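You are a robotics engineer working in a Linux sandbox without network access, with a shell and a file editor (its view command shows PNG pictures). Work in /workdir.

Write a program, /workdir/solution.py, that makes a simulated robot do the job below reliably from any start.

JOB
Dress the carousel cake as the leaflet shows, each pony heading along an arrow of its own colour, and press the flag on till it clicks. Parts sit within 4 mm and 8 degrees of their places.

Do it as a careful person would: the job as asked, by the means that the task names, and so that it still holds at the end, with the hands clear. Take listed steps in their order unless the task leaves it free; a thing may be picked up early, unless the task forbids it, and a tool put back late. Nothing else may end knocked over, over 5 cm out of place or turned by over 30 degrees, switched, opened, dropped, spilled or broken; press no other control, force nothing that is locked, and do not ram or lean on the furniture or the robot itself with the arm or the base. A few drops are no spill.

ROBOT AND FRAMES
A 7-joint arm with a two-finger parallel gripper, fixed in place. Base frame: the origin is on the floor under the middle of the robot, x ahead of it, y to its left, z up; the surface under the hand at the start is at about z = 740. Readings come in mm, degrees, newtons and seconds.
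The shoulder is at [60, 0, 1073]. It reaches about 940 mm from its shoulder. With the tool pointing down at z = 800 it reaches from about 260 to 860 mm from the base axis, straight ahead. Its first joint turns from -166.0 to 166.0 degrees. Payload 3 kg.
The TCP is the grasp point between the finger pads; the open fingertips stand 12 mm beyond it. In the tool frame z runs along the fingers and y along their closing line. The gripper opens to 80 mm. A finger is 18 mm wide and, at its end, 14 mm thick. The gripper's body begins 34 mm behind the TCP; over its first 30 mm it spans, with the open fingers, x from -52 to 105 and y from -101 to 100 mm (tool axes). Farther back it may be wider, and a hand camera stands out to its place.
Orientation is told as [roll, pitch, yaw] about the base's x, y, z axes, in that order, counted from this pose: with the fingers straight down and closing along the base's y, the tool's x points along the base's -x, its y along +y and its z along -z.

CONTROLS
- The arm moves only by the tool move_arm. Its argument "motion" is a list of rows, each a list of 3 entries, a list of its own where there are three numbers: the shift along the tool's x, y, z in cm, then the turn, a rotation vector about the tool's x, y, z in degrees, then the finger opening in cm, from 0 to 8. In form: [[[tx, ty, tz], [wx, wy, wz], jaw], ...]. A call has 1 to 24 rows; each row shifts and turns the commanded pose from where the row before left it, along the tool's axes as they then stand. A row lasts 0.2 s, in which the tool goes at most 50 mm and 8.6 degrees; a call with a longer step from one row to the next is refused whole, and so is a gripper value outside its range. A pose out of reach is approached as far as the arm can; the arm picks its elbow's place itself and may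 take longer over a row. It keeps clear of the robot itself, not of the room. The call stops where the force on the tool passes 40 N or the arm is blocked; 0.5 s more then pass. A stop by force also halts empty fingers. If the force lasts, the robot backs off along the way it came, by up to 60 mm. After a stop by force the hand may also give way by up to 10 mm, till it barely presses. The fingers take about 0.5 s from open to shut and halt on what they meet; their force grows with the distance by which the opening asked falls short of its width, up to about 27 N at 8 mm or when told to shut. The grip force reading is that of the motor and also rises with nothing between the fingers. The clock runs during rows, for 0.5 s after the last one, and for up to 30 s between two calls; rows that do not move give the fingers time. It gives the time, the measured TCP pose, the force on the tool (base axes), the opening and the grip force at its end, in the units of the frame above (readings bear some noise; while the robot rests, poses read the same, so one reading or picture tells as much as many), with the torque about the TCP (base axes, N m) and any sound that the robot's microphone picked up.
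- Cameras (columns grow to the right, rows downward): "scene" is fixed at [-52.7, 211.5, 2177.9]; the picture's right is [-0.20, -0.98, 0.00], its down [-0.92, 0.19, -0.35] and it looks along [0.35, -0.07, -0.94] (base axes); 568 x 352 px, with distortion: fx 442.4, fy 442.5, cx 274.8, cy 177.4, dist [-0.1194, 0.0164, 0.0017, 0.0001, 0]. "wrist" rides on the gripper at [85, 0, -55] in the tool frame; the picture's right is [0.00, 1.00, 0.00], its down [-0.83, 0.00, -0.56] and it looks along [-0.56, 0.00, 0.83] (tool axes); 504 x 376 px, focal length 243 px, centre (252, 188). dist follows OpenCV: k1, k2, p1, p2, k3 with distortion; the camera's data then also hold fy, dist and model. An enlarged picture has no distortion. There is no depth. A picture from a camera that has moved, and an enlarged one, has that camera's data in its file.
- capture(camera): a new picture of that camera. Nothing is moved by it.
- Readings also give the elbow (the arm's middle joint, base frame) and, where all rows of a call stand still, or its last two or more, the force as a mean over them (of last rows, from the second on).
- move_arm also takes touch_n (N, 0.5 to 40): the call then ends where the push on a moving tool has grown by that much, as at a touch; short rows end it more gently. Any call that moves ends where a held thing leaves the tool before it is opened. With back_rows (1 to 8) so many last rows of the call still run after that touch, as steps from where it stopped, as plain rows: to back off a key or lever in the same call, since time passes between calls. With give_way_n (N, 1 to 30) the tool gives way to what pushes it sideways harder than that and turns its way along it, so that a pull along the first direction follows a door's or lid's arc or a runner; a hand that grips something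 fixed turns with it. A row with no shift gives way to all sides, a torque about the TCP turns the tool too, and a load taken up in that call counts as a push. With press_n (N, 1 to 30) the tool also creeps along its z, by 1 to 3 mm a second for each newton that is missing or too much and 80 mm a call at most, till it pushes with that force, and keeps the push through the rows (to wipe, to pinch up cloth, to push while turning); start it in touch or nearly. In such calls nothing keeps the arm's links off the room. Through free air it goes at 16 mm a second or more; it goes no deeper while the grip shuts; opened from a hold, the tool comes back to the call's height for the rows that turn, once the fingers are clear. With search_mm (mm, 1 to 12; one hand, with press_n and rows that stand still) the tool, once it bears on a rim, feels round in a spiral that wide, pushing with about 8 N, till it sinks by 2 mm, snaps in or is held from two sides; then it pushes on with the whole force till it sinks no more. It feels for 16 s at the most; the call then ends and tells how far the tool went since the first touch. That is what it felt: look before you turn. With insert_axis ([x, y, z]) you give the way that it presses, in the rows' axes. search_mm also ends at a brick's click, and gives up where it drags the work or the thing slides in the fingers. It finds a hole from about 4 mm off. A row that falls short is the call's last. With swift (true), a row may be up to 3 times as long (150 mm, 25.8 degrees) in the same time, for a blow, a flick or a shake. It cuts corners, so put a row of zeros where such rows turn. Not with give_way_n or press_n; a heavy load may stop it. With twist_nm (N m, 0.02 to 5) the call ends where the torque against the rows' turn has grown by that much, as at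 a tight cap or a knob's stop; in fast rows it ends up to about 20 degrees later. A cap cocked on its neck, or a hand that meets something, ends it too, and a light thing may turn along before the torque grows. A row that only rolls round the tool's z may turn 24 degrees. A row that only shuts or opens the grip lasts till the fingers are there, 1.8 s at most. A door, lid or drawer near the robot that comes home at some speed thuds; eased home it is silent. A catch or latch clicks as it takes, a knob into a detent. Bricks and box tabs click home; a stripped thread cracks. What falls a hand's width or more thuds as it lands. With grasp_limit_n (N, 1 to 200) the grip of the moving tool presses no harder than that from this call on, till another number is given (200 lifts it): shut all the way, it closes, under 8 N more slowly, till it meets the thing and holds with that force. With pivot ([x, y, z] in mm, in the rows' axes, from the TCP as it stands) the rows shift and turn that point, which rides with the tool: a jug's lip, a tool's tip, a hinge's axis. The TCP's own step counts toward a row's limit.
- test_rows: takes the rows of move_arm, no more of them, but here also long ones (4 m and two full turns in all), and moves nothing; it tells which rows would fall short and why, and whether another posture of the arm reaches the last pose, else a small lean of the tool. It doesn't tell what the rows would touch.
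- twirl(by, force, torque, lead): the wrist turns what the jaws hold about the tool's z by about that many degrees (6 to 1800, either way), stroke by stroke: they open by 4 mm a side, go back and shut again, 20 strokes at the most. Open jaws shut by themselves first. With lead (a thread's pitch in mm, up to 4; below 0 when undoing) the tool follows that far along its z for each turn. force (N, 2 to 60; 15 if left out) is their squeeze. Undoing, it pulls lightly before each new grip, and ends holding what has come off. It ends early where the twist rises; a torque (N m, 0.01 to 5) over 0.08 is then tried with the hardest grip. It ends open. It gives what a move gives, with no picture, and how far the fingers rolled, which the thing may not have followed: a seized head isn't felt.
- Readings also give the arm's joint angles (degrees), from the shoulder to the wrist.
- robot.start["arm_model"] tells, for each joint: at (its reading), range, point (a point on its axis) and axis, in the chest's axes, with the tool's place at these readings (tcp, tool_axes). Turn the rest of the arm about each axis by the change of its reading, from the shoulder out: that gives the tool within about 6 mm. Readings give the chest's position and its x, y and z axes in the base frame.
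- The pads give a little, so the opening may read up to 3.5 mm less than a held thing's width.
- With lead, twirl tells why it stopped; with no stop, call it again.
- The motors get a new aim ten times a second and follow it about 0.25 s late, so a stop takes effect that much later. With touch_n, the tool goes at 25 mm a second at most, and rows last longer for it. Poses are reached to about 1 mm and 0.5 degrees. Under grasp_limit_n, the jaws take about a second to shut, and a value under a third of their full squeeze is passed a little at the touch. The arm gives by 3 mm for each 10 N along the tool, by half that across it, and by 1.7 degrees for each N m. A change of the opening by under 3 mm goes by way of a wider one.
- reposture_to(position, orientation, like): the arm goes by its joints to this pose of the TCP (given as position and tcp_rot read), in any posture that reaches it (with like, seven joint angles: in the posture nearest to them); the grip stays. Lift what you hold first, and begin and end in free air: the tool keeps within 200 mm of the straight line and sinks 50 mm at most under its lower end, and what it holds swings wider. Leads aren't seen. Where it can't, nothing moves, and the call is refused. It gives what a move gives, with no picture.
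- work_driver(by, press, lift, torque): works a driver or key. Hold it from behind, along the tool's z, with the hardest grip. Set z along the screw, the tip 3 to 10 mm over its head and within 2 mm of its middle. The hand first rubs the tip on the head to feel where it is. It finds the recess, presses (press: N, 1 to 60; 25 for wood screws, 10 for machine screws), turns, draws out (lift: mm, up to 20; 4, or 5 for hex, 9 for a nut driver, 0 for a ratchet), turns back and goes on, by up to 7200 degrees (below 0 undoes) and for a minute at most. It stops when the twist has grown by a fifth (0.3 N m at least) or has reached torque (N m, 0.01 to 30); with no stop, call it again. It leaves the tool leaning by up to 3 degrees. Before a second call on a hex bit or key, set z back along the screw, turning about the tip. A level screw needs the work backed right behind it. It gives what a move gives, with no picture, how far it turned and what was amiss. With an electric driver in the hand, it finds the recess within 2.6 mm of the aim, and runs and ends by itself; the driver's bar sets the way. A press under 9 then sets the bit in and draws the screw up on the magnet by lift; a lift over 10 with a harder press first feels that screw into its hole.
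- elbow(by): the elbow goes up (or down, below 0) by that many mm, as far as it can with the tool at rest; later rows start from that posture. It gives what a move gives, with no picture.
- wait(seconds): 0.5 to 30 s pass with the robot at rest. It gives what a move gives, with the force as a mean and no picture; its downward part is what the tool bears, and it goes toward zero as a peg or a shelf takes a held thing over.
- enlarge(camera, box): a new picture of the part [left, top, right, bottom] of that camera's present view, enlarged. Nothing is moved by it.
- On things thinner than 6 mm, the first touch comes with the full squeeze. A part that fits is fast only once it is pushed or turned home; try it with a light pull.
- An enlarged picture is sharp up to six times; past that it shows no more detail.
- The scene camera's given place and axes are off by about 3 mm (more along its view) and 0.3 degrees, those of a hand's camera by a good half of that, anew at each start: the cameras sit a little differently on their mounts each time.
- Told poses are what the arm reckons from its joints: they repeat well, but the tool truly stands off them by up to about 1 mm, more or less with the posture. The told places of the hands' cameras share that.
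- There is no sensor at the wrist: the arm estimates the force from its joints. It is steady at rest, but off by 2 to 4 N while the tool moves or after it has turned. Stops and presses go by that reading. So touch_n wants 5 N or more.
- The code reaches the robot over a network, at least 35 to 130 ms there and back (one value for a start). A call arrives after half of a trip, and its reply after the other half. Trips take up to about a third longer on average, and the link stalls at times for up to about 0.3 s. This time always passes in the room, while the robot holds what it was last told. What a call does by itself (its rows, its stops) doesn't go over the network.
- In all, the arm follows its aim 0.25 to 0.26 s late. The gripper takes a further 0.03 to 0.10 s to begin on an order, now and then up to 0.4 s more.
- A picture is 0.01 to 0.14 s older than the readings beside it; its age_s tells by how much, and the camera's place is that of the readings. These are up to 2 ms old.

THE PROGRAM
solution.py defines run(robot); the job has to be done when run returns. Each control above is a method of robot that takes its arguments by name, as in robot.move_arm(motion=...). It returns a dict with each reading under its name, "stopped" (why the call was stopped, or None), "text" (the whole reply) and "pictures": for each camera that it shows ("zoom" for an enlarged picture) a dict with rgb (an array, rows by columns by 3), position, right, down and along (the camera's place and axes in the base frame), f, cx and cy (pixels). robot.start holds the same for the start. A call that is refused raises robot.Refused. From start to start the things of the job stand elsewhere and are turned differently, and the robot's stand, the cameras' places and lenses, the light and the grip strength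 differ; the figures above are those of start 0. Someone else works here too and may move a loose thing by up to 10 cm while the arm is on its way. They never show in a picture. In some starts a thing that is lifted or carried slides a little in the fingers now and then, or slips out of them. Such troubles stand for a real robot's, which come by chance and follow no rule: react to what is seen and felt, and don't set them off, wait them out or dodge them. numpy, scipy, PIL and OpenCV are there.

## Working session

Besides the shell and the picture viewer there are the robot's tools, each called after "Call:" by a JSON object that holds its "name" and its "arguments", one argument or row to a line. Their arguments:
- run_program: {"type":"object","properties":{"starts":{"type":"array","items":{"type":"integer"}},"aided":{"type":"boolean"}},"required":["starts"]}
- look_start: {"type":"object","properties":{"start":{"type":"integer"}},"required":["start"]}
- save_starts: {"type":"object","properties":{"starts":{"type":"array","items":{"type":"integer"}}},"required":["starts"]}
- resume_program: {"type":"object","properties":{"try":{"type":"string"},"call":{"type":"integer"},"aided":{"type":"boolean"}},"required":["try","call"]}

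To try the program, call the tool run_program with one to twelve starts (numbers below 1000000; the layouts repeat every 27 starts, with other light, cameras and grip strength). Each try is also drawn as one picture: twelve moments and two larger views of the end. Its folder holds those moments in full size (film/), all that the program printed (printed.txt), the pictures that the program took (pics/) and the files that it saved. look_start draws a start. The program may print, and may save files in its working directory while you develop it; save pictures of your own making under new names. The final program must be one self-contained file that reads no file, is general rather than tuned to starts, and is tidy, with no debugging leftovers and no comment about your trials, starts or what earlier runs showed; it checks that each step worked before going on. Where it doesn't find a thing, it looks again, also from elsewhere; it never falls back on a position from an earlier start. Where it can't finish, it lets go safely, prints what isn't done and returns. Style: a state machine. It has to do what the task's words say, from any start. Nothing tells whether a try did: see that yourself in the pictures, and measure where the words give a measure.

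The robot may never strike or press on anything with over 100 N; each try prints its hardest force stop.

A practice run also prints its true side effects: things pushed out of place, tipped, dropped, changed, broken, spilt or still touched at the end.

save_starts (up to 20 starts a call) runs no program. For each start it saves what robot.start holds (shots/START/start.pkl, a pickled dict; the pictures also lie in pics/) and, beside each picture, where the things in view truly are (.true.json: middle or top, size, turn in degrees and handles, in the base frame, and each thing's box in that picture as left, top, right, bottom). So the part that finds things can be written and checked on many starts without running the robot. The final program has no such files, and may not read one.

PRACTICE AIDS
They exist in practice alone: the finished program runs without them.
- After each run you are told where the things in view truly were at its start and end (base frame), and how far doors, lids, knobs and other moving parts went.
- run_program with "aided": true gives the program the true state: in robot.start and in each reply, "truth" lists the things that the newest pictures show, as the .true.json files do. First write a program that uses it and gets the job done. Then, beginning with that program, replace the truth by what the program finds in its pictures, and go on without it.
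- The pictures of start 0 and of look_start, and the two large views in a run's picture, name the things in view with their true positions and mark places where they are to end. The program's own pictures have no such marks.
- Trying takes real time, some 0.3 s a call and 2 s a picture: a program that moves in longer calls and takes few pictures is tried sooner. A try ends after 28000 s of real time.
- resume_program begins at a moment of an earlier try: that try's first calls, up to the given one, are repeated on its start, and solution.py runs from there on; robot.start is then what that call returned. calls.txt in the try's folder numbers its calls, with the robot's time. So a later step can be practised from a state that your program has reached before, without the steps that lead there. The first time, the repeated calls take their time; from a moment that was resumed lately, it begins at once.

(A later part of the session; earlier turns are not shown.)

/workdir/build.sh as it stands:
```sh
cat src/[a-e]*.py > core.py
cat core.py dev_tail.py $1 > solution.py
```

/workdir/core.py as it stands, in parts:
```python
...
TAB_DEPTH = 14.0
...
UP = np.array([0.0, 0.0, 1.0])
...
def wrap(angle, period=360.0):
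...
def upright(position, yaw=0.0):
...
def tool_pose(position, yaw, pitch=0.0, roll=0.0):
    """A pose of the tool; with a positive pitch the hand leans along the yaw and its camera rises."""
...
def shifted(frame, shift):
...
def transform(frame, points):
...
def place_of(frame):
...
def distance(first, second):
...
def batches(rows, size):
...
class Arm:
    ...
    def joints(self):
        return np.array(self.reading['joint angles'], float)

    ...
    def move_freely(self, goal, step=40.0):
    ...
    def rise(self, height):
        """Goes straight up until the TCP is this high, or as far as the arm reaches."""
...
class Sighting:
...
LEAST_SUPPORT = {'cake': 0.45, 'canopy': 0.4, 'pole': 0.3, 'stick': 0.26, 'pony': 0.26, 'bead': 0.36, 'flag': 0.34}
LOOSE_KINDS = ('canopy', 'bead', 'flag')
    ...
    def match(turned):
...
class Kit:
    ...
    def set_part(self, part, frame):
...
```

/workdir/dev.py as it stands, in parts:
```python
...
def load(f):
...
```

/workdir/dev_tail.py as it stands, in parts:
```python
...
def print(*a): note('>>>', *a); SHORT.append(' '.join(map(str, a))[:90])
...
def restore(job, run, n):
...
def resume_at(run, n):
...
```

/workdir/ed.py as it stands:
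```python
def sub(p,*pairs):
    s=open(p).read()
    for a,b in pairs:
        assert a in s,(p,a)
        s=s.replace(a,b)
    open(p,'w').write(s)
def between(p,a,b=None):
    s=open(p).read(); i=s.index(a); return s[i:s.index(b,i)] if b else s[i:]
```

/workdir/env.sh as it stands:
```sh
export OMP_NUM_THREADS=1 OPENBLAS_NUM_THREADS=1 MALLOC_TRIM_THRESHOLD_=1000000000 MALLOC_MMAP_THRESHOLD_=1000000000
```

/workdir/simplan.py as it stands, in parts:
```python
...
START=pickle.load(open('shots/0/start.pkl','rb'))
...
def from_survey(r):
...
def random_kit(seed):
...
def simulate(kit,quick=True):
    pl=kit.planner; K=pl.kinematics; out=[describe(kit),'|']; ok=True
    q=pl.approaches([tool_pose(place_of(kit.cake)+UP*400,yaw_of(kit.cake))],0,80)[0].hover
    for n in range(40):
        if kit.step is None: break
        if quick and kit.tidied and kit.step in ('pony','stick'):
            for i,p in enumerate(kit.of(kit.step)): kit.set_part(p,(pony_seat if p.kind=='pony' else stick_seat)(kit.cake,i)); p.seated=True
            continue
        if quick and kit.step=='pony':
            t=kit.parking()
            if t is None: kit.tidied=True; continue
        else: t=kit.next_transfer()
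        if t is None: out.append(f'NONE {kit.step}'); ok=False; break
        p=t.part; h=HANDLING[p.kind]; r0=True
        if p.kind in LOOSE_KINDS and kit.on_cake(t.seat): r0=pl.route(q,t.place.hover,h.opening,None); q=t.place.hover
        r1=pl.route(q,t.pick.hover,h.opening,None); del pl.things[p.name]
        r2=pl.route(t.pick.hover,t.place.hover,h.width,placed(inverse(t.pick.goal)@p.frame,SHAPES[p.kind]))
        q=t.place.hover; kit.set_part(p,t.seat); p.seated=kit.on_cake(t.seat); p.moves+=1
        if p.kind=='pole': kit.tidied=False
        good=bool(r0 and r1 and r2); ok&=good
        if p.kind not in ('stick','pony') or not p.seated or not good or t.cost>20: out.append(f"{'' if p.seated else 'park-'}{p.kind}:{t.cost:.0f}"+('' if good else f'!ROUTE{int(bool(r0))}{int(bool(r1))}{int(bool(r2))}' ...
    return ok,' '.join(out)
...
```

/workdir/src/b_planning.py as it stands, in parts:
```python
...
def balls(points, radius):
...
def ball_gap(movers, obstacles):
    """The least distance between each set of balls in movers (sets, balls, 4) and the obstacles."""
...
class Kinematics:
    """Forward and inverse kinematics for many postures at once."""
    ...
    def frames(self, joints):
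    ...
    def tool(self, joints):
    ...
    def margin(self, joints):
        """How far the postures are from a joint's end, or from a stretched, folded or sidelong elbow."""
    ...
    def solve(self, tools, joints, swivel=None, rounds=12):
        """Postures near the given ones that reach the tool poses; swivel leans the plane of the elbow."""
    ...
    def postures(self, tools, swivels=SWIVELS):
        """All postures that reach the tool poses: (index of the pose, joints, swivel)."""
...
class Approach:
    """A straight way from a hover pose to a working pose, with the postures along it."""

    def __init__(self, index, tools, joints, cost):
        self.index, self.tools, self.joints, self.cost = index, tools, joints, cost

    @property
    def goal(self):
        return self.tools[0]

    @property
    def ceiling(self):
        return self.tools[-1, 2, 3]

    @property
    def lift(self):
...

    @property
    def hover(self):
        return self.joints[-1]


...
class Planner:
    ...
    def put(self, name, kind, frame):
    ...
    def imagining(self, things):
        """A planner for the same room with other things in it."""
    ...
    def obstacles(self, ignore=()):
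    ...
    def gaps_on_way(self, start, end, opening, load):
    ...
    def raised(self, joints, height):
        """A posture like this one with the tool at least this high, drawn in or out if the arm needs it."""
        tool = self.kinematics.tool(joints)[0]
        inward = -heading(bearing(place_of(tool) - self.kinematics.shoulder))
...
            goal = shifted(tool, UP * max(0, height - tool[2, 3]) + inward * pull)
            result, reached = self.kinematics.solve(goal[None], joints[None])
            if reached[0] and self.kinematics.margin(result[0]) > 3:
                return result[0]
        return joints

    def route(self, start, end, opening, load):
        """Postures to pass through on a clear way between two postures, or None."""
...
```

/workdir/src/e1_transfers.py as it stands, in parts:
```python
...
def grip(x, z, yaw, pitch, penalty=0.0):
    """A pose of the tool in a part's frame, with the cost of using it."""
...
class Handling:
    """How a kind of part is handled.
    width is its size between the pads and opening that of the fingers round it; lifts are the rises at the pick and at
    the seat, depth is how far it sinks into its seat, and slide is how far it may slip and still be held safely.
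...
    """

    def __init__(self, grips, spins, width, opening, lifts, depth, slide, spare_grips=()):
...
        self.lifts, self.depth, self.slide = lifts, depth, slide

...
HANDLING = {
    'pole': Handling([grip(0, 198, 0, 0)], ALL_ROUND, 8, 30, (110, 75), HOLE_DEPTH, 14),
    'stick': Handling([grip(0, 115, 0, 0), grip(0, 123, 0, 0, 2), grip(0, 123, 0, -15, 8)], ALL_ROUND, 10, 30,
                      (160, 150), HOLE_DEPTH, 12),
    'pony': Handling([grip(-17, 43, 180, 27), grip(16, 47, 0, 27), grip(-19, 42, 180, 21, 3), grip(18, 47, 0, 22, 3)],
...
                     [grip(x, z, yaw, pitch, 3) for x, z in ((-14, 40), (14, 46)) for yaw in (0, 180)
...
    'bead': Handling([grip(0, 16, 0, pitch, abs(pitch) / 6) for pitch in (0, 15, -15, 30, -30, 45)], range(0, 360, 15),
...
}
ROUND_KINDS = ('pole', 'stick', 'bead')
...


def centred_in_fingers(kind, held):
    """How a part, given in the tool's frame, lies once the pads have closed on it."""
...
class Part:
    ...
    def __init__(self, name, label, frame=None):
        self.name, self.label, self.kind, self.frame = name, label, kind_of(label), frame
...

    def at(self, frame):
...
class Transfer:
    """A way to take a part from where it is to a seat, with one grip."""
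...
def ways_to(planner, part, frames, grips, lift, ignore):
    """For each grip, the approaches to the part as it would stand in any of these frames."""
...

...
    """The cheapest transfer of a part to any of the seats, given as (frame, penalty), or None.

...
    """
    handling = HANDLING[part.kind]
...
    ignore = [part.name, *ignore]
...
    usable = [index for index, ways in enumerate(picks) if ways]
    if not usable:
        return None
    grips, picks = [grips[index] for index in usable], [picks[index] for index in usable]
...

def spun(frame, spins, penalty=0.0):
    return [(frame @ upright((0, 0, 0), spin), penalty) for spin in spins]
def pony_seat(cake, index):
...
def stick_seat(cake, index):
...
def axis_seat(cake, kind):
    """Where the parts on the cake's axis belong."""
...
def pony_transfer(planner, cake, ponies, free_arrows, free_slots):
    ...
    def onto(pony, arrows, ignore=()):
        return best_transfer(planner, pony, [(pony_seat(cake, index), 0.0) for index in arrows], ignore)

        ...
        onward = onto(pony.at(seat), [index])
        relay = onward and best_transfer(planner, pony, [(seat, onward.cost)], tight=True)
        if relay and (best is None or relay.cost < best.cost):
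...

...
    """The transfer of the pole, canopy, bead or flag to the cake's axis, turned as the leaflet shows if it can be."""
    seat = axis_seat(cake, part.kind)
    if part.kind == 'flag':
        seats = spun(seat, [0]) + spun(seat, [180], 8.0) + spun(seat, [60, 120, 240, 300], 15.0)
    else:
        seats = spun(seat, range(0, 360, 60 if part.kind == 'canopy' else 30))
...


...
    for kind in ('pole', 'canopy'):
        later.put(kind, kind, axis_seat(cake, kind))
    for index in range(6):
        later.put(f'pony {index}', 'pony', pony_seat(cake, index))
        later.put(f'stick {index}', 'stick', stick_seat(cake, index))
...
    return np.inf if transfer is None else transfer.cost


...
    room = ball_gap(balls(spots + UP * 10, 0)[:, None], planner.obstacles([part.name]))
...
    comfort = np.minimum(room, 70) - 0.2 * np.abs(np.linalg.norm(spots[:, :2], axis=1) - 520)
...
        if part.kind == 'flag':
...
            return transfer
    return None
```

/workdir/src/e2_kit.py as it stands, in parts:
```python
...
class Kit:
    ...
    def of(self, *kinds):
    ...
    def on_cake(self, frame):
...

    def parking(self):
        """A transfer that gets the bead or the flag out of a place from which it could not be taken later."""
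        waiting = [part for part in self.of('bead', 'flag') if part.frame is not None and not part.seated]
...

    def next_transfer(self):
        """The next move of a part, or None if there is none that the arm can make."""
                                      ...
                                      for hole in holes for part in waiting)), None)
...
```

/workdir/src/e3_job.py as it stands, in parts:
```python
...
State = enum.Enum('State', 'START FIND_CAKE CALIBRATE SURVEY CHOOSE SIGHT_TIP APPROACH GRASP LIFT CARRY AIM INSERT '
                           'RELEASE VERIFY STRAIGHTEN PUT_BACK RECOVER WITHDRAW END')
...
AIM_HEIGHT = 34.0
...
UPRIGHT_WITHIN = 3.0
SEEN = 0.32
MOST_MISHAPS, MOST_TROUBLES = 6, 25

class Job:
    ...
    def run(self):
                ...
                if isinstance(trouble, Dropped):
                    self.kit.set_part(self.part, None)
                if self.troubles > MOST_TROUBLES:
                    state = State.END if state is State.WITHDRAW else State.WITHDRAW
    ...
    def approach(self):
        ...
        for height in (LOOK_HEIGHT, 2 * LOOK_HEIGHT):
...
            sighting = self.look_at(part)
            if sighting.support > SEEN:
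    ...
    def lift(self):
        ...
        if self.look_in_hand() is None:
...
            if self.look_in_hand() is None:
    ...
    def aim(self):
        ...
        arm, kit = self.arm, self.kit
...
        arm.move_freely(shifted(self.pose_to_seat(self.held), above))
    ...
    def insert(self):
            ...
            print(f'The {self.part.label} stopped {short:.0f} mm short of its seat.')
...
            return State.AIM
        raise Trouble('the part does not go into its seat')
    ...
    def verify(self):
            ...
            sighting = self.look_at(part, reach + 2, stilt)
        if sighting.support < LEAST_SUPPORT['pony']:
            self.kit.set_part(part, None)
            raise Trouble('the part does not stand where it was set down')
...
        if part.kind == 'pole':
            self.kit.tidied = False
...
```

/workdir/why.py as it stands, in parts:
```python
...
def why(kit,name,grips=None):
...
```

```bash
cd /workdir && . ./env.sh
python - <<'E'
from ed import *
p='src/e1_transfers.py'
sub(p,
("""    the seat, depth is how far it sinks into its seat, and slide is how far it may slip and still be held safely.
""","""    the seat, depth is how far it sinks into its seat, and slide is how far it may slip and still be held safely.
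    Spare grips are for places where the usual ones do not fit.
"""),
("depth, slide):\n        self.grips, self.spins, self.width, self.opening = grips, spins, width, opening\n",
 "depth, slide, spare_grips=()):\n        self.grips, self.spare_grips, self.spins = grips, spare_grips, spins\n        self.width, self.opening = width, opening\n"),
(between(p,"    'pony': Handling(","def centred_in_fingers"),
'''    'pony': Handling([grip(-17, 43, 180, 27), grip(16, 47, 0, 27), grip(-19, 42, 180, 21, 3), grip(18, 47, 0, 22, 3)],
                     [0], 8, 22, (160, 190), TAB_DEPTH, 8,
                     [grip(x, z, yaw, pitch, 3) for x, z in ((-14, 40), (14, 46)) for yaw in (0, 180)
                      for pitch in (-16, 0, 16)]),
    'canopy': Handling([grip(0, 73.5, yaw, 0) for yaw in (0, 30)], range(0, 360, 60), 26, 52, (215, 110), 60, 5),
    'bead': Handling([grip(0, 16, 0, pitch, abs(pitch) / 6) for pitch in (0, 15, -15, 30, -30, 45)], range(0, 360, 15),
                     25, 42, (120, 80), 32, 5,
                     [grip(0, 18, 7.5, pitch, 4 + abs(pitch) / 6) for pitch in (0, 8, -8, 22, -22, 38, -40, 52)]),
    'flag': Handling([grip(0, z, yaw + skew, pitch, abs(pitch) / 6 + abs(skew) / 10 + (z - 40) / 6) for z in (40, 52)
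                      for yaw in (0, 180) for skew in (0, 20, -20) for pitch in (0, 15, -15, 30, -30)],
                     [0], 4, 24, (120, 70), 12, 9, [grip(0, 73, yaw, 0, 10) for yaw in range(0, 360, 15)]),
}
ROUND_KINDS = ('pole', 'stick', 'bead')
SHORT_LIFT = 45.0


'''),
("""def best_transfer(planner, part, seats, grips=None, ignore=()):
    \"\"\"The cheapest transfer of a part to any of the seats, given as (frame, penalty), or None.\"\"\"
    handling = HANDLING[part.kind]
    grips = grips or handling.grips
    ignore = [part.name, *ignore]
    picks = ways_to(planner, part, [part.frame @ upright((0, 0, 0), spin) for spin in handling.spins], grips,
                    handling.lifts[0], ignore)
""","""def best_transfer(planner, part, seats, ignore=(), tight=False):
    \"\"\"The cheapest transfer of a part to any of the seats, given as (frame, penalty), or None.

    In a tight place the spare grips are tried too, and the part is lifted less before it is carried off.
    \"\"\"
    handling = HANDLING[part.kind]
    grips = [*handling.grips, *handling.spare_grips] if tight else handling.grips
    ignore = [part.name, *ignore]
    picks = ways_to(planner, part, [frame for frame, _ in spun(part.frame, handling.spins)], grips,
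                    SHORT_LIFT if tight and part.kind in LOOSE_KINDS else handling.lifts[0], ignore)
"""),
("for index in arrows], ignore=ignore)","for index in arrows], ignore)"),
("[(seat, onward.cost)], HANDLING['pony'].grips + RELAY_GRIPS)","[(seat, onward.cost)], tight=True)"),
(between(p,"def finishing_transfer"),
'''def finishing_transfer(planner, cake, part, tight=False):
    """The transfer of the pole, canopy, bead or flag to the cake's axis, turned as the leaflet shows if it can be."""
    seat = axis_seat(cake, part.kind)
    if part.kind == 'flag':
        seats = spun(seat, [0]) + spun(seat, [180], 8.0) + spun(seat, [60, 120, 240, 300], 15.0)
    else:
        seats = spun(seat, range(0, 360, 60 if part.kind == 'canopy' else 30))
    return best_transfer(planner, part, seats, ['pole'] if part.kind == 'canopy' else [], tight)


def cost_when_built(planner, cake, part):
    """What the last move of the bead or the flag will cost once the carousel stands beside it."""
    stays = ('furniture', 'cake', 'stand', 'flag')
    later = planner.imagining({name: shape for name, shape in planner.things.items() if name in stays})
    for kind in ('pole', 'canopy'):
        later.put(kind, kind, axis_seat(cake, kind))
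    for index in range(6):
        later.put(f'pony {index}', 'pony', pony_seat(cake, index))
        later.put(f'stick {index}', 'stick', stick_seat(cake, index))
    transfer = finishing_transfer(later, cake, part)
    return np.inf if transfer is None else transfer.cost


def parking_transfer(planner, cake, part, limit):
    """A move of the bead or the flag to open board that costs less than the limit, or None."""
    grid = itertools.product(range(-110, 91, 25), range(-410, -209, 25), [0.0])
    spots = transform(planner.board, np.array(list(grid)))
    room = ball_gap(balls(spots + UP * 10, 0)[:, None], planner.obstacles([part.name]))
    open_spots = ((room > 42) & (np.linalg.norm(spots - place_of(cake), axis=1) > 235)
                  & (np.linalg.norm(spots - place_of(part.frame), axis=1) > 50))
    comfort = np.minimum(room, 70) - 0.2 * np.abs(np.linalg.norm(spots[:, :2], axis=1) - 520)
    for rank in batches(np.argsort(-comfort[open_spots])[:8], 3):
        seats = [(upright(spot, yaw), 0.0) for spot in spots[open_spots][rank] for yaw in range(0, 360, 45)]
        if part.kind == 'flag':
            seats = [(seat, cost_when_built(planner, cake, part.at(seat)) / 2) for seat, _ in seats]
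        transfer = seats and (best_transfer(planner, part, seats) or best_transfer(planner, part, seats, tight=True))
        if transfer and transfer.cost < limit:
            return transfer
    return None
'''))
p='src/e2_kit.py'
sub(p,(between(p,"    def parking(self)","    def next_transfer"),
'''    def parking(self):
        """A transfer that gets the bead or the flag out of a place from which it could not be taken later."""
        waiting = [part for part in self.of('bead', 'flag') if part.frame is not None and not part.seated]
        costs = {part: cost_when_built(self.planner, self.cake, part) for part in waiting}
        stuck = [part for part in waiting if costs[part] == np.inf]
        limits = [(part, cost + 4) for part, cost in costs.items() if cost > 13]
        limits += [(part, np.inf) for part in waiting if part not in stuck
                   and any(distance(part.frame, other.frame) < 120 for other in stuck)]
        return next(filter(None, (parking_transfer(self.planner, self.cake, part, limit)
                                  for part, limit in limits if part.moves < 3)), None)

'''),
("        return finishing_transfer(self.planner, self.cake, waiting[0])\n",
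"""        return (finishing_transfer(self.planner, self.cake, waiting[0])
                or finishing_transfer(self.planner, self.cake, waiting[0], tight=True))
"""))
sub('src/e1_transfers.py',("self.seated, self.mishaps = False, 0","self.seated, self.moves, self.mishaps = False, 0, 0"))
sub('src/e3_job.py',("        part.seated = self.kit.on_cake(part.frame)\n","        part.seated, part.moves = self.kit.on_cake(part.frame), part.moves + 1\n"),
("            self.arm.move_freely(shifted(pick.goal, UP * height))\n","            self.arm.move_freely(shifted(pick.goal, UP * min(height, pick.lift)))\n"),
("above = UP * (self.handling.depth + AIM_HEIGHT)","above = UP * min(self.handling.depth + AIM_HEIGHT, self.way.lift)"),
("self.arm.move_freely(shifted(self.arm.aim, UP * 25))","self.arm.move_freely(shifted(self.arm.aim, UP * -12))"),
("arm.rise(self.goal[2, 3] + depth + AIM_HEIGHT)\n            return State.AIM","arm.rise(min(self.goal[2, 3] + depth + AIM_HEIGHT, self.way.ceiling))\n            return State.AIM"))
sub('src/b_planning.py',("    @property\n    def hover(self):","    @property\n    def lift(self):\n        return self.ceiling - self.goal[2, 3]\n\n    @property\n    def hover(self):"),
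("for pull in (0, 60, 130, 200):","for pull in (0, 60, -60, 130, -130, 200):"),("drawn in if the arm needs it","drawn in or out if the arm needs it"))
sub('simplan.py',("p.seated=kit.on_cake(t.seat)\n","p.seated=kit.on_cake(t.seat); p.moves+=1\n"))
E
sh build.sh; python simplan.py q 021_start30 021_start52 1 9 $(seq 10 24) > s1.txt & python simplan.py q $(seq 25 44) > s2.txt; wait; cat s1.txt s2.txt
```

```text
ok   021_start30 bead[ 127 -211] flag[-110 -144]/-100 | park-flag:26 pole:1 canopy:2 bead:6 flag:7 14s
FAIL 021_start52 bead[  -1 -151] flag[ -46 -167]/169 | pole:1 park-bead:21 canopy:2 bead:4 NONE flag 146s
ok   1 bead[-107 -109] flag[166  -1]/-90 | park-bead:9 pole:0 canopy:1 bead:2 flag:20 6s
ok   9 bead[ 107 -125] flag[-140 -201]/2 | pole:0 park-bead:14 canopy:1 bead:2 flag:5 11s
ok   10 bead[  82 -253] flag[-109 -156]/-16 | pole:0 canopy:1 bead:3 flag:7 6s
ok   11 bead[174 -17] flag[-111 -109]/-176 | park-bead:5 pole:0 canopy:1 bead:1 flag:9 8s
ok   12 bead[173  78] flag[164  25]/169 | park-bead:4 pole:0 canopy:1 bead:1 flag:13 9s
ok   13 bead[174  49] flag[-146 -116]/-67 | park-flag:20 pole:0 canopy:1 bead:10 flag:1 44s
ok   14 bead[-129 -164] flag[ -37 -189]/-10 | park-flag:11 pole:0 canopy:1 bead:3 flag:1 47s
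ok   15 bead[-106 -151] flag[-142 -120]/-168 | pole:0 canopy:1 bead:7 flag:6 5s
ok   16 bead[-121 -217] flag[-141 -123]/-71 | pole:0 canopy:1 bead:5 flag:12 5s
ok   17 bead[   7 -214] flag[ -40 -203]/6 | pole:0 canopy:1 bead:8 flag:8 7s
ok   18 bead[   9 -164] flag[ 116 -275]/-135 | pole:0 canopy:1 bead:7 flag:2 6s
ok   19 bead[  52 -139] flag[ -26 -206]/-137 | pole:0 park-bead:10 canopy:1 bead:2 flag:2 10s
ok   20 bead[-113 -186] flag[-127 -262]/162 | park-bead:20 pole:1 canopy:3 bead:3 flag:9 7s
ok   21 bead[174  56] flag[ -92 -159]/-53 | pole:0 canopy:1 bead:12 flag:6 5s
ok   22 bead[-122 -162] flag[ 127 -127]/-160 | pole:0 canopy:1 bead:6 flag:10 5s
ok   23 bead[-111 -260] flag[  89 -244]/169 | pole:0 canopy:1 bead:1 flag:3 9s
ok   24 bead[  12 -189] flag[171  73]/148 | park-flag:4 pole:0 canopy:1 bead:5 flag:2 45s
ok   25 bead[163  94] flag[  71 -258]/-30 | pole:1 canopy:2 bead:11 flag:3 8s
ok   26 bead[-128 -152] flag[   5 -166]/63 | pole:0 canopy:1 bead:9 flag:5 7s
ok   27 bead[-113 -222] flag[  72 -278]/-20 | pole:1 canopy:2 bead:12 flag:2 8s
ok   28 bead[165  80] flag[-127 -107]/-173 | pole:0 canopy:1 bead:12 flag:7 5s
FAIL 29 bead[160  22] flag[174  88]/178 | park-bead:18 pole:0 NONE canopy 6s
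ok   30 bead[-121 -173] flag[166  46]/-128 | park-bead:16 pole:1 canopy:3 bead:9 flag:6 10s
ok   31 bead[  39 -195] flag[-136 -271]/109 | park-bead:14 pole:0 canopy:1 bead:1 flag:2 11s
ok   32 bead[ -43 -222] flag[ 122 -106]/165 | park-flag:13 pole:0 canopy:1 bead:2 flag:4 34s
ok   33 bead[ 105 -234] flag[ -48 -144]/-174 | park-flag:22 pole:0 canopy:1 bead:10 flag:6 18s
ok   34 bead[ -80 -163] flag[  41 -143]/-0 | park-flag:20 pole:0 canopy:2 bead:11 flag:2 43s
ok   35 bead[160  29] flag[ 105 -134]/59 | park-bead:7 pole:0 park-flag:13 canopy:1 bead:6 flag:1 61s
ok   36 bead[ -79 -254] flag[ -34 -162]/101 | pole:0 canopy:1 bead:2 flag:6 7s
ok   37 bead[-128 -153] flag[163 -12]/-108 | park-flag:11 pole:0 canopy:1 bead:2 flag:1 33s
ok   38 bead[-136 -130] flag[161  63]/144 | park-flag:4 pole:0 canopy:1 bead:3 flag:2 47s
ok   39 bead[-109 -225] flag[  72 -253]/-120 | pole:0 canopy:1 bead:2 flag:2 10s
ok   40 bead[ 114 -269] flag[162  51]/17 | pole:0 canopy:1 bead:3 flag:8 6s
ok   41 bead[-112 -131] flag[ -50 -188]/-136 | pole:0 canopy:1 bead:3 flag:2 7s
ok   42 bead[175  66] flag[  71 -257]/-26 | pole:0 canopy:1 bead:10 flag:2 8s
ok   43 bead[-141 -129] flag[ -85 -145]/162 | park-bead:18 park-flag:15 pole:0 canopy:1 bead:3 flag:2 51s
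ok   44 bead[  90 -251] flag[  41 -169]/-22 | pole:0 canopy:1 bead:5 flag:8 5s
```

```bash
cd /workdir && . ./env.sh; python - <<'E'
from why import *
kit=from_survey('runs/021_start52'); kit.set_part(kit.of('pole')[0],axis_seat(kit.cake,'pole'))
h=HANDLING['flag']; h.lifts=(45,70)
why(kit,'flag',h.spare_grips[:12]); why(kit,'flag')
kit.set_part(kit.of('bead')[0],None); print('without bead'); why(kit,'flag')
kit=random_kit(29); print(place_of(kit.cake), place_of(kit.of('canopy')[0].frame)); why(kit,'canopy')
E
```

```text
flag [371. -42. 752.]
g0 z73 p0 y169 hand 25 n0
g1 z73 p0 y-176 hand 25 n0
g2 z73 p0 y-161 hand 25 n0
g3 z73 p0 y-146 hand 30 n0
g4 z73 p0 y-131 hand 37 n0
g5 z73 p0 y-116 hand 37 n0
g6 z73 p0 y-101 hand 37 n0
g7 z73 p0 y-86 hand 37 n0
g8 z73 p0 y-71 hand 37 n0
g9 z73 p0 y-56 hand 25 n0
g10 z73 p0 y-41 hand 25 n0
g11 z73 p0 y-26 hand 25 n0
flag [371. -42. 752.]
g30 z52 p0 y169 hand 4 n3 marg 9/-14 arm 119
g31 z52 p15 y169 hand -2 n0
g32 z52 p-15 y169 hand -2 n5 marg 13/11 arm 122
g35 z52 p0 y-171 hand 4 n5 marg 9/-14 arm 119
g36 z52 p15 y-171 hand 4 n0
g37 z52 p-15 y-171 hand -2 n4 marg 13/11 arm 104
g38 z52 p30 y-171 hand 4 n4 marg 10/9 arm 141
g40 z52 p0 y149 hand 4 n4 marg 9/-14 arm 119
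g41 z52 p15 y149 hand -2 n3 marg 14/3 arm 111
g42 z52 p-15 y149 hand -1 n6 marg 13/11 arm 137
g45 z52 p0 y-11 hand 4 n6 marg 9/-14 arm 119
g46 z52 p15 y-11 hand -2 n7 marg 13/11 arm 122
g47 z52 p-15 y-11 hand -2 n0
g50 z52 p0 y9 hand 4 n6 marg 9/-14 arm 119
g51 z52 p15 y9 hand -2 n7 marg 13/11 arm 104
g52 z52 p-15 y9 hand 4 n0
g54 z52 p-30 y9 hand 4 n4 marg 10/9 arm 141
g55 z52 p0 y-31 hand 4 n6 marg 9/-14 arm 119
g56 z52 p15 y-31 hand -1 n6 marg 13/11 arm 137
g57 z52 p-15 y-31 hand -2 n1 marg 8/-31 arm 111
without bead
flag [371. -42. 752.]
g30 z52 p0 y169 hand 4 n3 marg 9/-14 arm 119
g31 z52 p15 y169 hand -2 n0
g32 z52 p-15 y169 hand -2 n5 marg 13/11 arm 122
g35 z52 p0 y-171 hand 4 n5 marg 9/-14 arm 119
g36 z52 p15 y-171 hand 4 n0
g37 z52 p-15 y-171 hand -2 n4 marg 13/11 arm 104
g38 z52 p30 y-171 hand 4 n4 marg 10/9 arm 141
g40 z52 p0 y149 hand 4 n4 marg 9/-14 arm 119
g41 z52 p15 y149 hand -2 n3 marg 14/3 arm 111
g42 z52 p-15 y149 hand -1 n6 marg 13/11 arm 137
g45 z52 p0 y-11 hand 4 n6 marg 9/-14 arm 119
g46 z52 p15 y-11 hand -2 n7 marg 13/11 arm 122
g47 z52 p-15 y-11 hand -2 n0
g50 z52 p0 y9 hand 4 n6 marg 9/-14 arm 119
g51 z52 p15 y9 hand -2 n7 marg 13/11 arm 104
g52 z52 p-15 y9 hand 4 n0
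g54 z52 p-30 y9 hand 4 n4 marg 10/9 arm 141
g55 z52 p0 y-31 hand 4 n6 marg 9/-14 arm 119
g56 z52 p15 y-31 hand -1 n6 marg 13/11 arm 137
g57 z52 p-15 y-31 hand -2 n1 marg 8/-31 arm 111
[415. 325. 752.] [364.00469704 -34.36777014 752.        ]
canopy [364. -34. 752.]
g0 z74 p0 y116 hand 50 n0
g0 z74 p0 y176 hand 50 n0
g0 z74 p0 y-124 hand 50 n0
g0 z74 p0 y-64 hand 50 n0
g0 z74 p0 y-4 hand 50 n0
g0 z74 p0 y56 hand 50 n0
g1 z74 p0 y146 hand 50 n0
g1 z74 p0 y-154 hand 50 n0
g1 z74 p0 y-94 hand 50 n0
g1 z74 p0 y-34 hand 50 n0
g1 z74 p0 y26 hand 50 n0
g1 z74 p0 y86 hand 50 n0
```

```bash
cd /workdir && . ./env.sh; python - <<'E'
from simplan import *
K=Kinematics(START); print(K.low,K.high)
J=np.array([e['reply']['joint angles'] for r in glob.glob('runs/021_*/log.pkl') for e in pickle.load(open(r,'rb')) if 'joint angles' in e['reply']])
print(J.min(0),J.max(0))
g=np.random.default_rng(0)
np.set_printoptions(linewidth=200,suppress=True)
for r,z in ((371,825),(371,870),(371,950),(330,825),(330,870),(300,800),(300,850),(410,900),(410,1040)):
    T=tool_pose((r,0,z),0); seeds=K.low+(K.high-K.low)*g.random((400,7)); seeds[:,6]=0
    j,ok=K.solve(np.repeat(T[None],400,0),seeds,None,40); mid=(K.low+K.high)/2; j=mid+wrap(j-mid); j[:,6]=0
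    m=np.minimum(j-K.low,K.high-j).min(1); j=j[ok&(m>0)]; m=m[ok&(m>0)]
    el=place_of(K.frames(j)[:,3]); up=(el[:,2]>1250)&(np.abs(j[:,2])<80)&(np.abs(j[:,0])<100)
    print(r,z,len(j),up.sum(), [ (np.round(j[i,:6]).astype(int).tolist(),round(m[i]),round(float(K.frames(j[i])[0,3,2,2]),2)) for i in np.flatnonzero(up)[np.argsort(-m[up])][[0,min(3,up.sum()-1)]]] if up.any() else '', 'mine',len(K.postures(T[None])[0]))
E
```

```text
[-164.  -99. -164.    6. -164.  -33. -209.] [164.  99. 164. 174. 164. 179. 119.]
[ -77.9  -61.4  -60.7   35.   -87.9    0.5 -200.7] [122.9  72.9  59.1 168.8  83.  122.1 115.9]
371 825 193 71 [([-35, 21, 44, 143, 146, -26], 7, -0.25), ([68, -8, -78, 170, -33, 14], 4, -0.13)] mine 0
371 870 191 98 [([63, -44, -80, 166, -67, 48], 8, -0.68), ([-62, -41, 79, 167, 65, 46], 7, 0.65)] mine 2
371 950 188 84 [([-58, -62, 65, 164, 59, 69], 10, 0.8), ([54, -56, -62, 165, -54, 64], 9, -0.73)] mine 4
330 825 64 1 [([-41, 17, 51, 151, 145, -22], 11, -0.22), ([-41, 17, 51, 151, 145, -22], 11, -0.22)] mine 0
330 870 61 16 [([-65, 12, 72, 149, 155, -29], 4, -0.2), ([-55, -58, 80, 173, 75, 60], 1, 0.84)] mine 0
300 800 53 8 [([46, 19, -62, 162, -116, -19], 12, 0.29), ([-53, 23, 68, 163, 108, -23], 10, -0.36)] mine 0
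300 850 3 0  mine 0
410 900 188 103 [([-69, -53, 80, 159, 66, 59], 15, 0.78), ([68, -49, -79, 159, -63, 56], 15, -0.74)] mine 7
410 1040 187 96 [([66, -64, -57, 152, -50, 82], 22, -0.76), ([61, -59, -55, 152, -46, 77], 22, -0.7)] mine 7
```

```bash
cd /workdir && . ./env.sh; python - <<'E'
from ed import *
p='src/e1_transfers.py'
sub(p,
("range(0, 360, 60), 26, 52, (215, 110), 60, 5),","range(0, 360, 60), 26, 52, (215, 110), 60, 5,\n                       [grip(0, 73.5, yaw, pitch, 6) for yaw in (0, 30) for pitch in (-18, 18)]),"),
("12, 9, [grip(0, 73, yaw, 0, 10) for yaw in range(0, 360, 15)]),","12, 9,\n                     [grip(0, 73, yaw, 0, 10) for yaw in range(0, 360, 15)]\n                     + [grip(0, 73.4, yaw, pitch, 13) for yaw in (90, 270) for pitch in (-15, 15)]),"),
("""def best_transfer(planner, part, seats, ignore=(), tight=False):
    \"\"\"The cheapest transfer of a part to any of the seats, given as (frame, penalty), or None.
""","""def transfers(planner, part, seats, ignore=(), tight=False):
    \"\"\"The best transfer of a part to each seat that it can get to, cheapest first; seats are (frame, penalty).
"""),
(between(p,"    if not usable:\n        return None","def spun("),
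'''    if not usable or not seats:
        return []
    grips, picks = [grips[index] for index in usable], [picks[index] for index in usable]
    places = ways_to(planner, part, [frame for frame, _ in seats], grips, handling.lifts[1], ignore)
    best = {}
    for (_, penalty), pick_ways, place_ways in zip(grips, picks, places):
        for pick, place in itertools.product(pick_ways, place_ways):
            seat = place.index // len(grips)
            cost = pick.cost + place.cost + penalty + seats[seat][1] + np.abs(pick.hover - place.hover).max() / 60
            if seat not in best or cost < best[seat].cost:
                best[seat] = Transfer(part, pick, place, cost, ignore)
    return sorted(best.values(), key=lambda transfer: transfer.cost)


def best_transfer(planner, part, seats, ignore=(), tight=False):
    return next(iter(transfers(planner, part, seats, ignore, tight)), None)


'''),
(between(p,"    for rank in batches(np.argsort(-comfort"),
'''    ranked = spots[open_spots][np.argsort(-comfort[open_spots])[:16:2]]
    for tight, chosen in itertools.product((False, True), batches(ranked, 5)):
        seats = [(upright(spot, yaw), 0.0) for spot in chosen for yaw in range(0, 360, 45)]
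        for transfer in transfers(planner, part, seats, tight=tight)[:6]:
            if transfer.cost < limit and cost_when_built(planner, cake, part.at(transfer.seat)) < min(limit, 25):
                return transfer
    return None
'''))
E
sh build.sh; python simplan.py q 021_start30 021_start52 29 13 14 $(seq 45 59) > s1.txt & python simplan.py q $(seq 60 80) > s2.txt; wait; cat s1.txt s2.txt | grep -v "^ok.* [0-9]s$"
```

```text
FAIL 021_start52 bead[  -1 -151] flag[ -46 -167]/169 | park-flag:20!ROUTE100 pole:1 park-bead:10 canopy:2 bead:9 flag:5 19s
ok   29 bead[160  22] flag[174  88]/178 | park-bead:14 pole:0 canopy:9 bead:2 flag:5 14s
ok   13 bead[174  49] flag[-146 -116]/-67 | park-flag:19 pole:0 canopy:1 bead:10 flag:5 10s
ok   14 bead[-129 -164] flag[ -37 -189]/-10 | park-flag:10 pole:0 canopy:1 bead:3 flag:2 14s
ok   48 bead[  -5 -155] flag[161  32]/65 | park-flag:6 pole:0 canopy:1 bead:8 flag:3 11s
ok   50 bead[ -36 -232] flag[162  93]/-39 | park-flag:6 pole:0 canopy:1 bead:2 flag:1 14s
FAIL 54 bead[167  55] flag[-111 -113]/-104 | park-flag:13!ROUTE100 pole:1 canopy:2 bead:11 flag:3 12s
ok   56 bead[169  80] flag[-129 -127]/72 | park-flag:8 pole:0 canopy:3 bead:10 flag:6 10s
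ok   58 bead[168  86] flag[ 114 -121]/-170 | park-flag:12 pole:0 canopy:1 bead:10 flag:4 10s
FAIL 60 bead[-132 -102] flag[ -38 -222]/-156 | park-bead:10!ROUTE100 pole:0 canopy:1 bead:1 flag:3 16s
ok   66 bead[-127 -168] flag[164  31]/89 | park-flag:11 pole:0 canopy:1 bead:2 flag:4 14s
ok   67 bead[  -5 -226] flag[-122 -116]/-66 | park-flag:14 pole:0 canopy:1 bead:4 flag:4 12s
ok   68 bead[  40 -167] flag[163 -14]/53 | park-flag:11 pole:0 park-bead:7 canopy:1 bead:2 flag:3 16s
ok   72 bead[ -83 -259] flag[164  89]/125 | park-flag:11 pole:0 canopy:1 bead:4 flag:2 15s
ok   73 bead[-138 -126] flag[162  29]/42 | park-flag:5 pole:0 canopy:1 bead:2 flag:1 13s
ok   76 bead[165  42] flag[ 121 -240]/20 | park-bead:2 pole:0 canopy:1 bead:2 flag:4 11s
ok   77 bead[ -79 -220] flag[166  70]/-143 | park-flag:3 pole:0 canopy:1 bead:1 flag:2 13s
ok   78 bead[  14 -159] flag[ -78 -151]/84 | pole:0 park-bead:10 canopy:1 bead:2 flag:4 10s
ok   79 bead[162  32] flag[ -43 -261]/-137 | park-bead:5 pole:1 canopy:2 bead:6 flag:5 11s
```

```bash
cd /workdir && . ./env.sh; python - <<'E'
from ed import *
p='src/b_planning.py'
sub(p,(between(p,"    def route(self"),
'''    def spare_room(self, postures, opening, load):
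        """By how much a way through postures is roomier than wished, or None if it is too narrow."""
        legs = [self.gaps_on_way(start, end, opening, load) for start, end in zip(postures, postures[1:])]
        gaps, points = (np.concatenate(part) for part in zip(*legs))
        if gaps.min() < min(8, gaps[0] - 1, gaps[-1] - 1):
            return None
        slack = [gaps[i] - 3 + 0.15 * np.linalg.norm(points - points[i], axis=1) for i in (0, -1)]
        return (gaps - np.minimum(30, np.minimum(*slack))).min()

    def roomiest(self, ways, opening, load):
        """The first of these ways that is roomy enough, else the roomiest, or None if all are too narrow."""
        best, best_room = None, -np.inf
        for way in ways:
            room = self.spare_room(way, opening, load)
            if room is not None and room > best_room:
                best, best_room = way, room
            if best_room >= 0:
                break
        return best

    def ways_over(self, start, end):
        yield [start, end]
        for height in (1120, 1200, 1280):
            first, middle, last = (self.raised(joints, height) for joints in (start, (start + end) / 2, end))
            yield from ([start, *via, end] for via in ([last], [first], [middle], [first, last]))

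    def climb(self, joints, opening, load):
        """Postures that lead up out of a narrow place, where the arm cannot simply rise."""
        way, scatter = [joints], np.random.default_rng(0).normal(0, (6, 12, 6, 12, 8, 12, 6), (3000, 7))
        for _ in range(4):
            here = self.kinematics.tool(way[-1])[0]
            if here[2, 3] > 1080:
                break
            near = way[-1] + scatter
            near = near[self.kinematics.margin(near) > 4]
            tools = self.kinematics.tool(near)
            shift = place_of(tools - here)
            worth = (np.minimum(shift[:, 2], 90) - 0.6 * np.linalg.norm(shift[:, :2], axis=1)
                     - 60 * np.linalg.norm(tools[:, :3, :3] - here[:3, :3], axis=(1, 2)))
            step = self.roomiest(([way[-1], near[row]] for row in np.argsort(-worth)[:12] if shift[row, 2] > 25),
                                 opening, load)
            way += step[1:] if step else []
        return way

    def route(self, start, end, opening, load):
        """The postures along a clear way from one posture to another, or None."""
        way = self.roomiest(self.ways_over(start, end), opening, load)
        if way is None or self.spare_room(way, opening, load) < -12:
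            up, down = (self.climb(joints, opening, load) for joints in (start, end))
            over = self.roomiest(self.ways_over(up[-1], down[-1]), opening, load)
            if over:
                way = self.roomiest(filter(None, (way, up[:-1] + over + down[-2::-1])), opening, load)
        return way
'''))
E
sh build.sh; python simplan.py q 021_start52 54 60 $(seq 81 100) > s1.txt & python simplan.py q $(seq 101 125) > s2.txt; wait; cat s1.txt s2.txt | grep -v "^ok.* 1\?[0-9]s$"; head -3 s1.txt
```

```text
FAIL 89 bead[ 103 -140] flag[ 108 -253]/96 | park-flag:14 pole:0 canopy:1 NONE bead 9s
ok   021_start52 bead[  -1 -151] flag[ -46 -167]/169 | park-flag:20 pole:1 park-bead:10 canopy:2 bead:9 flag:5 19s
ok   54 bead[167  55] flag[-111 -113]/-104 | park-flag:13 pole:1 canopy:2 bead:11 flag:3 12s
ok   60 bead[-132 -102] flag[ -38 -222]/-156 | park-bead:10 pole:0 canopy:1 bead:1 flag:3 15s
```

```bash
cd /workdir && . ./env.sh
cat > stats.py <<'E'
import re,sys,glob,collections,numpy as np
S=collections.defaultdict(list)
for f in sorted(glob.glob(f'runs/{sys.argv[1]}*/out.txt')):
    st=''; ins=collections.Counter()
    for l in open(f):
        m=re.match(r'(.*):([A-Z_]+) n(\d+)',l)
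        if m:
            st=m[2]; part=m[1]
            if st=='INSERT': ins[part]+=1
            if st in('STRAIGHTEN',): print(f[5:-8],l.strip())
        m=re.match(r'\s+(measure_\w+) (\w+) support ([\d.]+) moved \[(.*)\] tilt ([\d.]+)',l)
        if m:
            v=np.array(m[4].split(),float); S[(st,m[2])].append((float(m[3]),np.linalg.norm(v),float(m[5]),f[5:-8]))
            if m[1]=='measure_held' and np.linalg.norm(v)>3.2: print(f[5:-8],st,part,l.strip()[13:])
        if l.startswith('>>>') and 'dressed' not in l or 'stopped' in l or 'thud' in l or 'left' in l: print(f[5:-8],st,l.strip()[:170])
for k,v in sorted(S.items()):
    a=np.array([x[:3] for x in v]); print(*k,len(v),'support min %.2f med %.2f'%(a[:,0].min(),np.median(a[:,0])),'moved max %.1f'%a[:,1].max(),v[a[:,0].argmin()][3])
E
python stats.py 021_ | grep -v "_start3[13]\|_start4[56] "; sed -n '/stick.*:LIFT/,+22p' runs/021_start48/out.txt | grep -B4 -A22 "slid too" | cut -c1-170 | head -40
```

```text
021_start30 CHOOSE >>> The arm has no way to take the flag to its place.
021_start30 WITHDRAW >>> Not done: flag.
021_start48 LIFT stick 5 stick support 0.71 moved [  0.1   1.2 -20.8] tilt 0.5 yaw -2.0
021_start48 LIFT >>> LIFT, stick: the part has slid too far to be carried
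021_start52 CHOOSE >>> The arm has no way to take the bead to its place.
021_start52 WITHDRAW >>> Not done: bead, flag.
021_start55 AIM pink pony 10 pony support 0.56 moved [ 0.8  0.9 -3.2] tilt 3.2 yaw 0.0
021_start55 AIM yellow pony 12 pony support 0.55 moved [-3.3  1.3 -2.3] tilt 4.8 yaw 0.0
021_start55 LIFT stick 2 stick support 0.63 moved [ -0.    0.9 -21.2] tilt 1.1 yaw -1.4
021_start55 LIFT >>> LIFT, stick: the part has slid too far to be carried
021_start55 LIFT stick 3 stick support 0.60 moved [ -1.2  -0.2 -20. ] tilt 1.2 yaw -0.6
021_start55 LIFT >>> LIFT, stick: the part has slid too far to be carried
AIM bead 10 support min 0.65 med 0.77 moved max 2.1 021_start54
AIM canopy 8 support min 0.72 med 0.76 moved max 2.1 021_start30
AIM flag 8 support min 0.61 med 0.67 moved max 2.0 021_start54
AIM pole 9 support min 0.60 med 0.70 moved max 0.9 021_start54
AIM pony 50 support min 0.45 med 0.56 moved max 4.2 021_start52
AIM stick 51 support min 0.54 med 0.64 moved max 1.5 021_start54
APPROACH bead 34 support min 0.49 med 0.68 moved max 2.4 021_start52
APPROACH canopy 19 support min 0.73 med 0.79 moved max 1.2 021_start30
APPROACH flag 30 support min 0.49 med 0.64 moved max 1.9 021_start47
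APPROACH pony 50 support min 0.50 med 0.67 moved max 1.9 021_start48
APPROACH stick 51 support min 0.54 med 0.61 moved max 2.6 021_start37
LIFT canopy 8 support min 0.73 med 0.78 moved max 1.6 021_start30
LIFT flag 8 support min 0.60 med 0.69 moved max 1.7 021_start48
LIFT pole 10 support min 0.59 med 0.70 moved max 1.2 021_start54
LIFT pony 50 support min 0.42 med 0.63 moved max 1.5 021_start55
LIFT stick 51 support min 0.54 med 0.67 moved max 21.2 021_start55
SIGHT_TIP tip 21 support min 0.71 med 0.87 moved max 1.9 021_start54
VERIFY bead 10 support min 0.85 med 0.90 moved max 1.3 021_start37
VERIFY canopy 8 support min 0.81 med 0.84 moved max 0.9 021_start30
VERIFY flag 8 support min 0.66 med 0.71 moved max 1.0 021_start54
VERIFY pony 50 support min 0.57 med 0.62 moved max 1.3 021_start54
VERIFY stick 51 support min 0.35 med 0.56 moved max 2.1 021_start48
stick 5:GRASP n270 t426.8
stick 5:LIFT n273 t431.4
  [276] pic
     measure_held stick support 0.71 moved [  0.1   1.2 -20.8] tilt 0.5 yaw -2.0
>>> LIFT, stick: the part has slid too far to be carried
stick 5:RECOVER n276 t434.4
stick 5:PUT_BACK n276 t434.4
stick 5:CARRY n276 t434.4
stick 5:AIM n277 t437.8
  [279] pic
     measure_held stick support 0.71 moved [ 0.2 -0.1  0.7] tilt 0.0 yaw -0.5
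   seat moved [-162.1  126.6  -52.2] goal moved [ 0.8 -2.1 19.9] 0.3
stick 5:INSERT n279 t438.8
  [280] move t441.5 [167.1, 511.5, 923.5] [0.3, -0.2, 137.1] F[0.8, 2.1, 0.3] op8.6 
  [281] move t442.5 [167.2, 511.3, 916.1] [0.2, -0.2, 137.1] F[0.4, -0.5, -0.5] op8.6 
  [282] move t445.1 [167.5, 511.6, 885.9] [0.2, -0.2, 137.1] F[-0.5, -0.9, 0.5] op8.6 
stick 5:RELEASE n282 t445.1
stick 5:VERIFY n284 t447.8
  [285] pic
     measure_standing stick support 0.61 moved [ 0.7 -0.5  0.1] tilt 0.0 yaw -11.2
stick 5:CHOOSE n286 t449.6
== stick 5 cost 1.3 [166. 513. 751.] -> [329. 386. 804.] tilt 0 2s
stick 5:APPROACH n287 t450.9
  [290] pic
stick 5:LIFT n293 t457.9
  [296] pic
     measure_held stick support 0.64 moved [ 0.   0.8 -1. ] tilt 0.2 yaw -0.1
```

```bash
cd /workdir && . ./env.sh; python - <<'E'
from ed import *
sub('src/e3_job.py',("                    self.kit.set_part(self.part, None)\n                if self.troubles","                    self.kit.set_part(self.part, self.part.frame)\n                if self.troubles"),
("if sighting.support < LEAST_SUPPORT['pony']:","if sighting.support < BARELY_SEEN:"),("SEEN = 0.32\n","SEEN, BARELY_SEEN = 0.32, 0.26\n"))
E
sh build.sh; python -c "import solution"
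```

```text
(no output)
```

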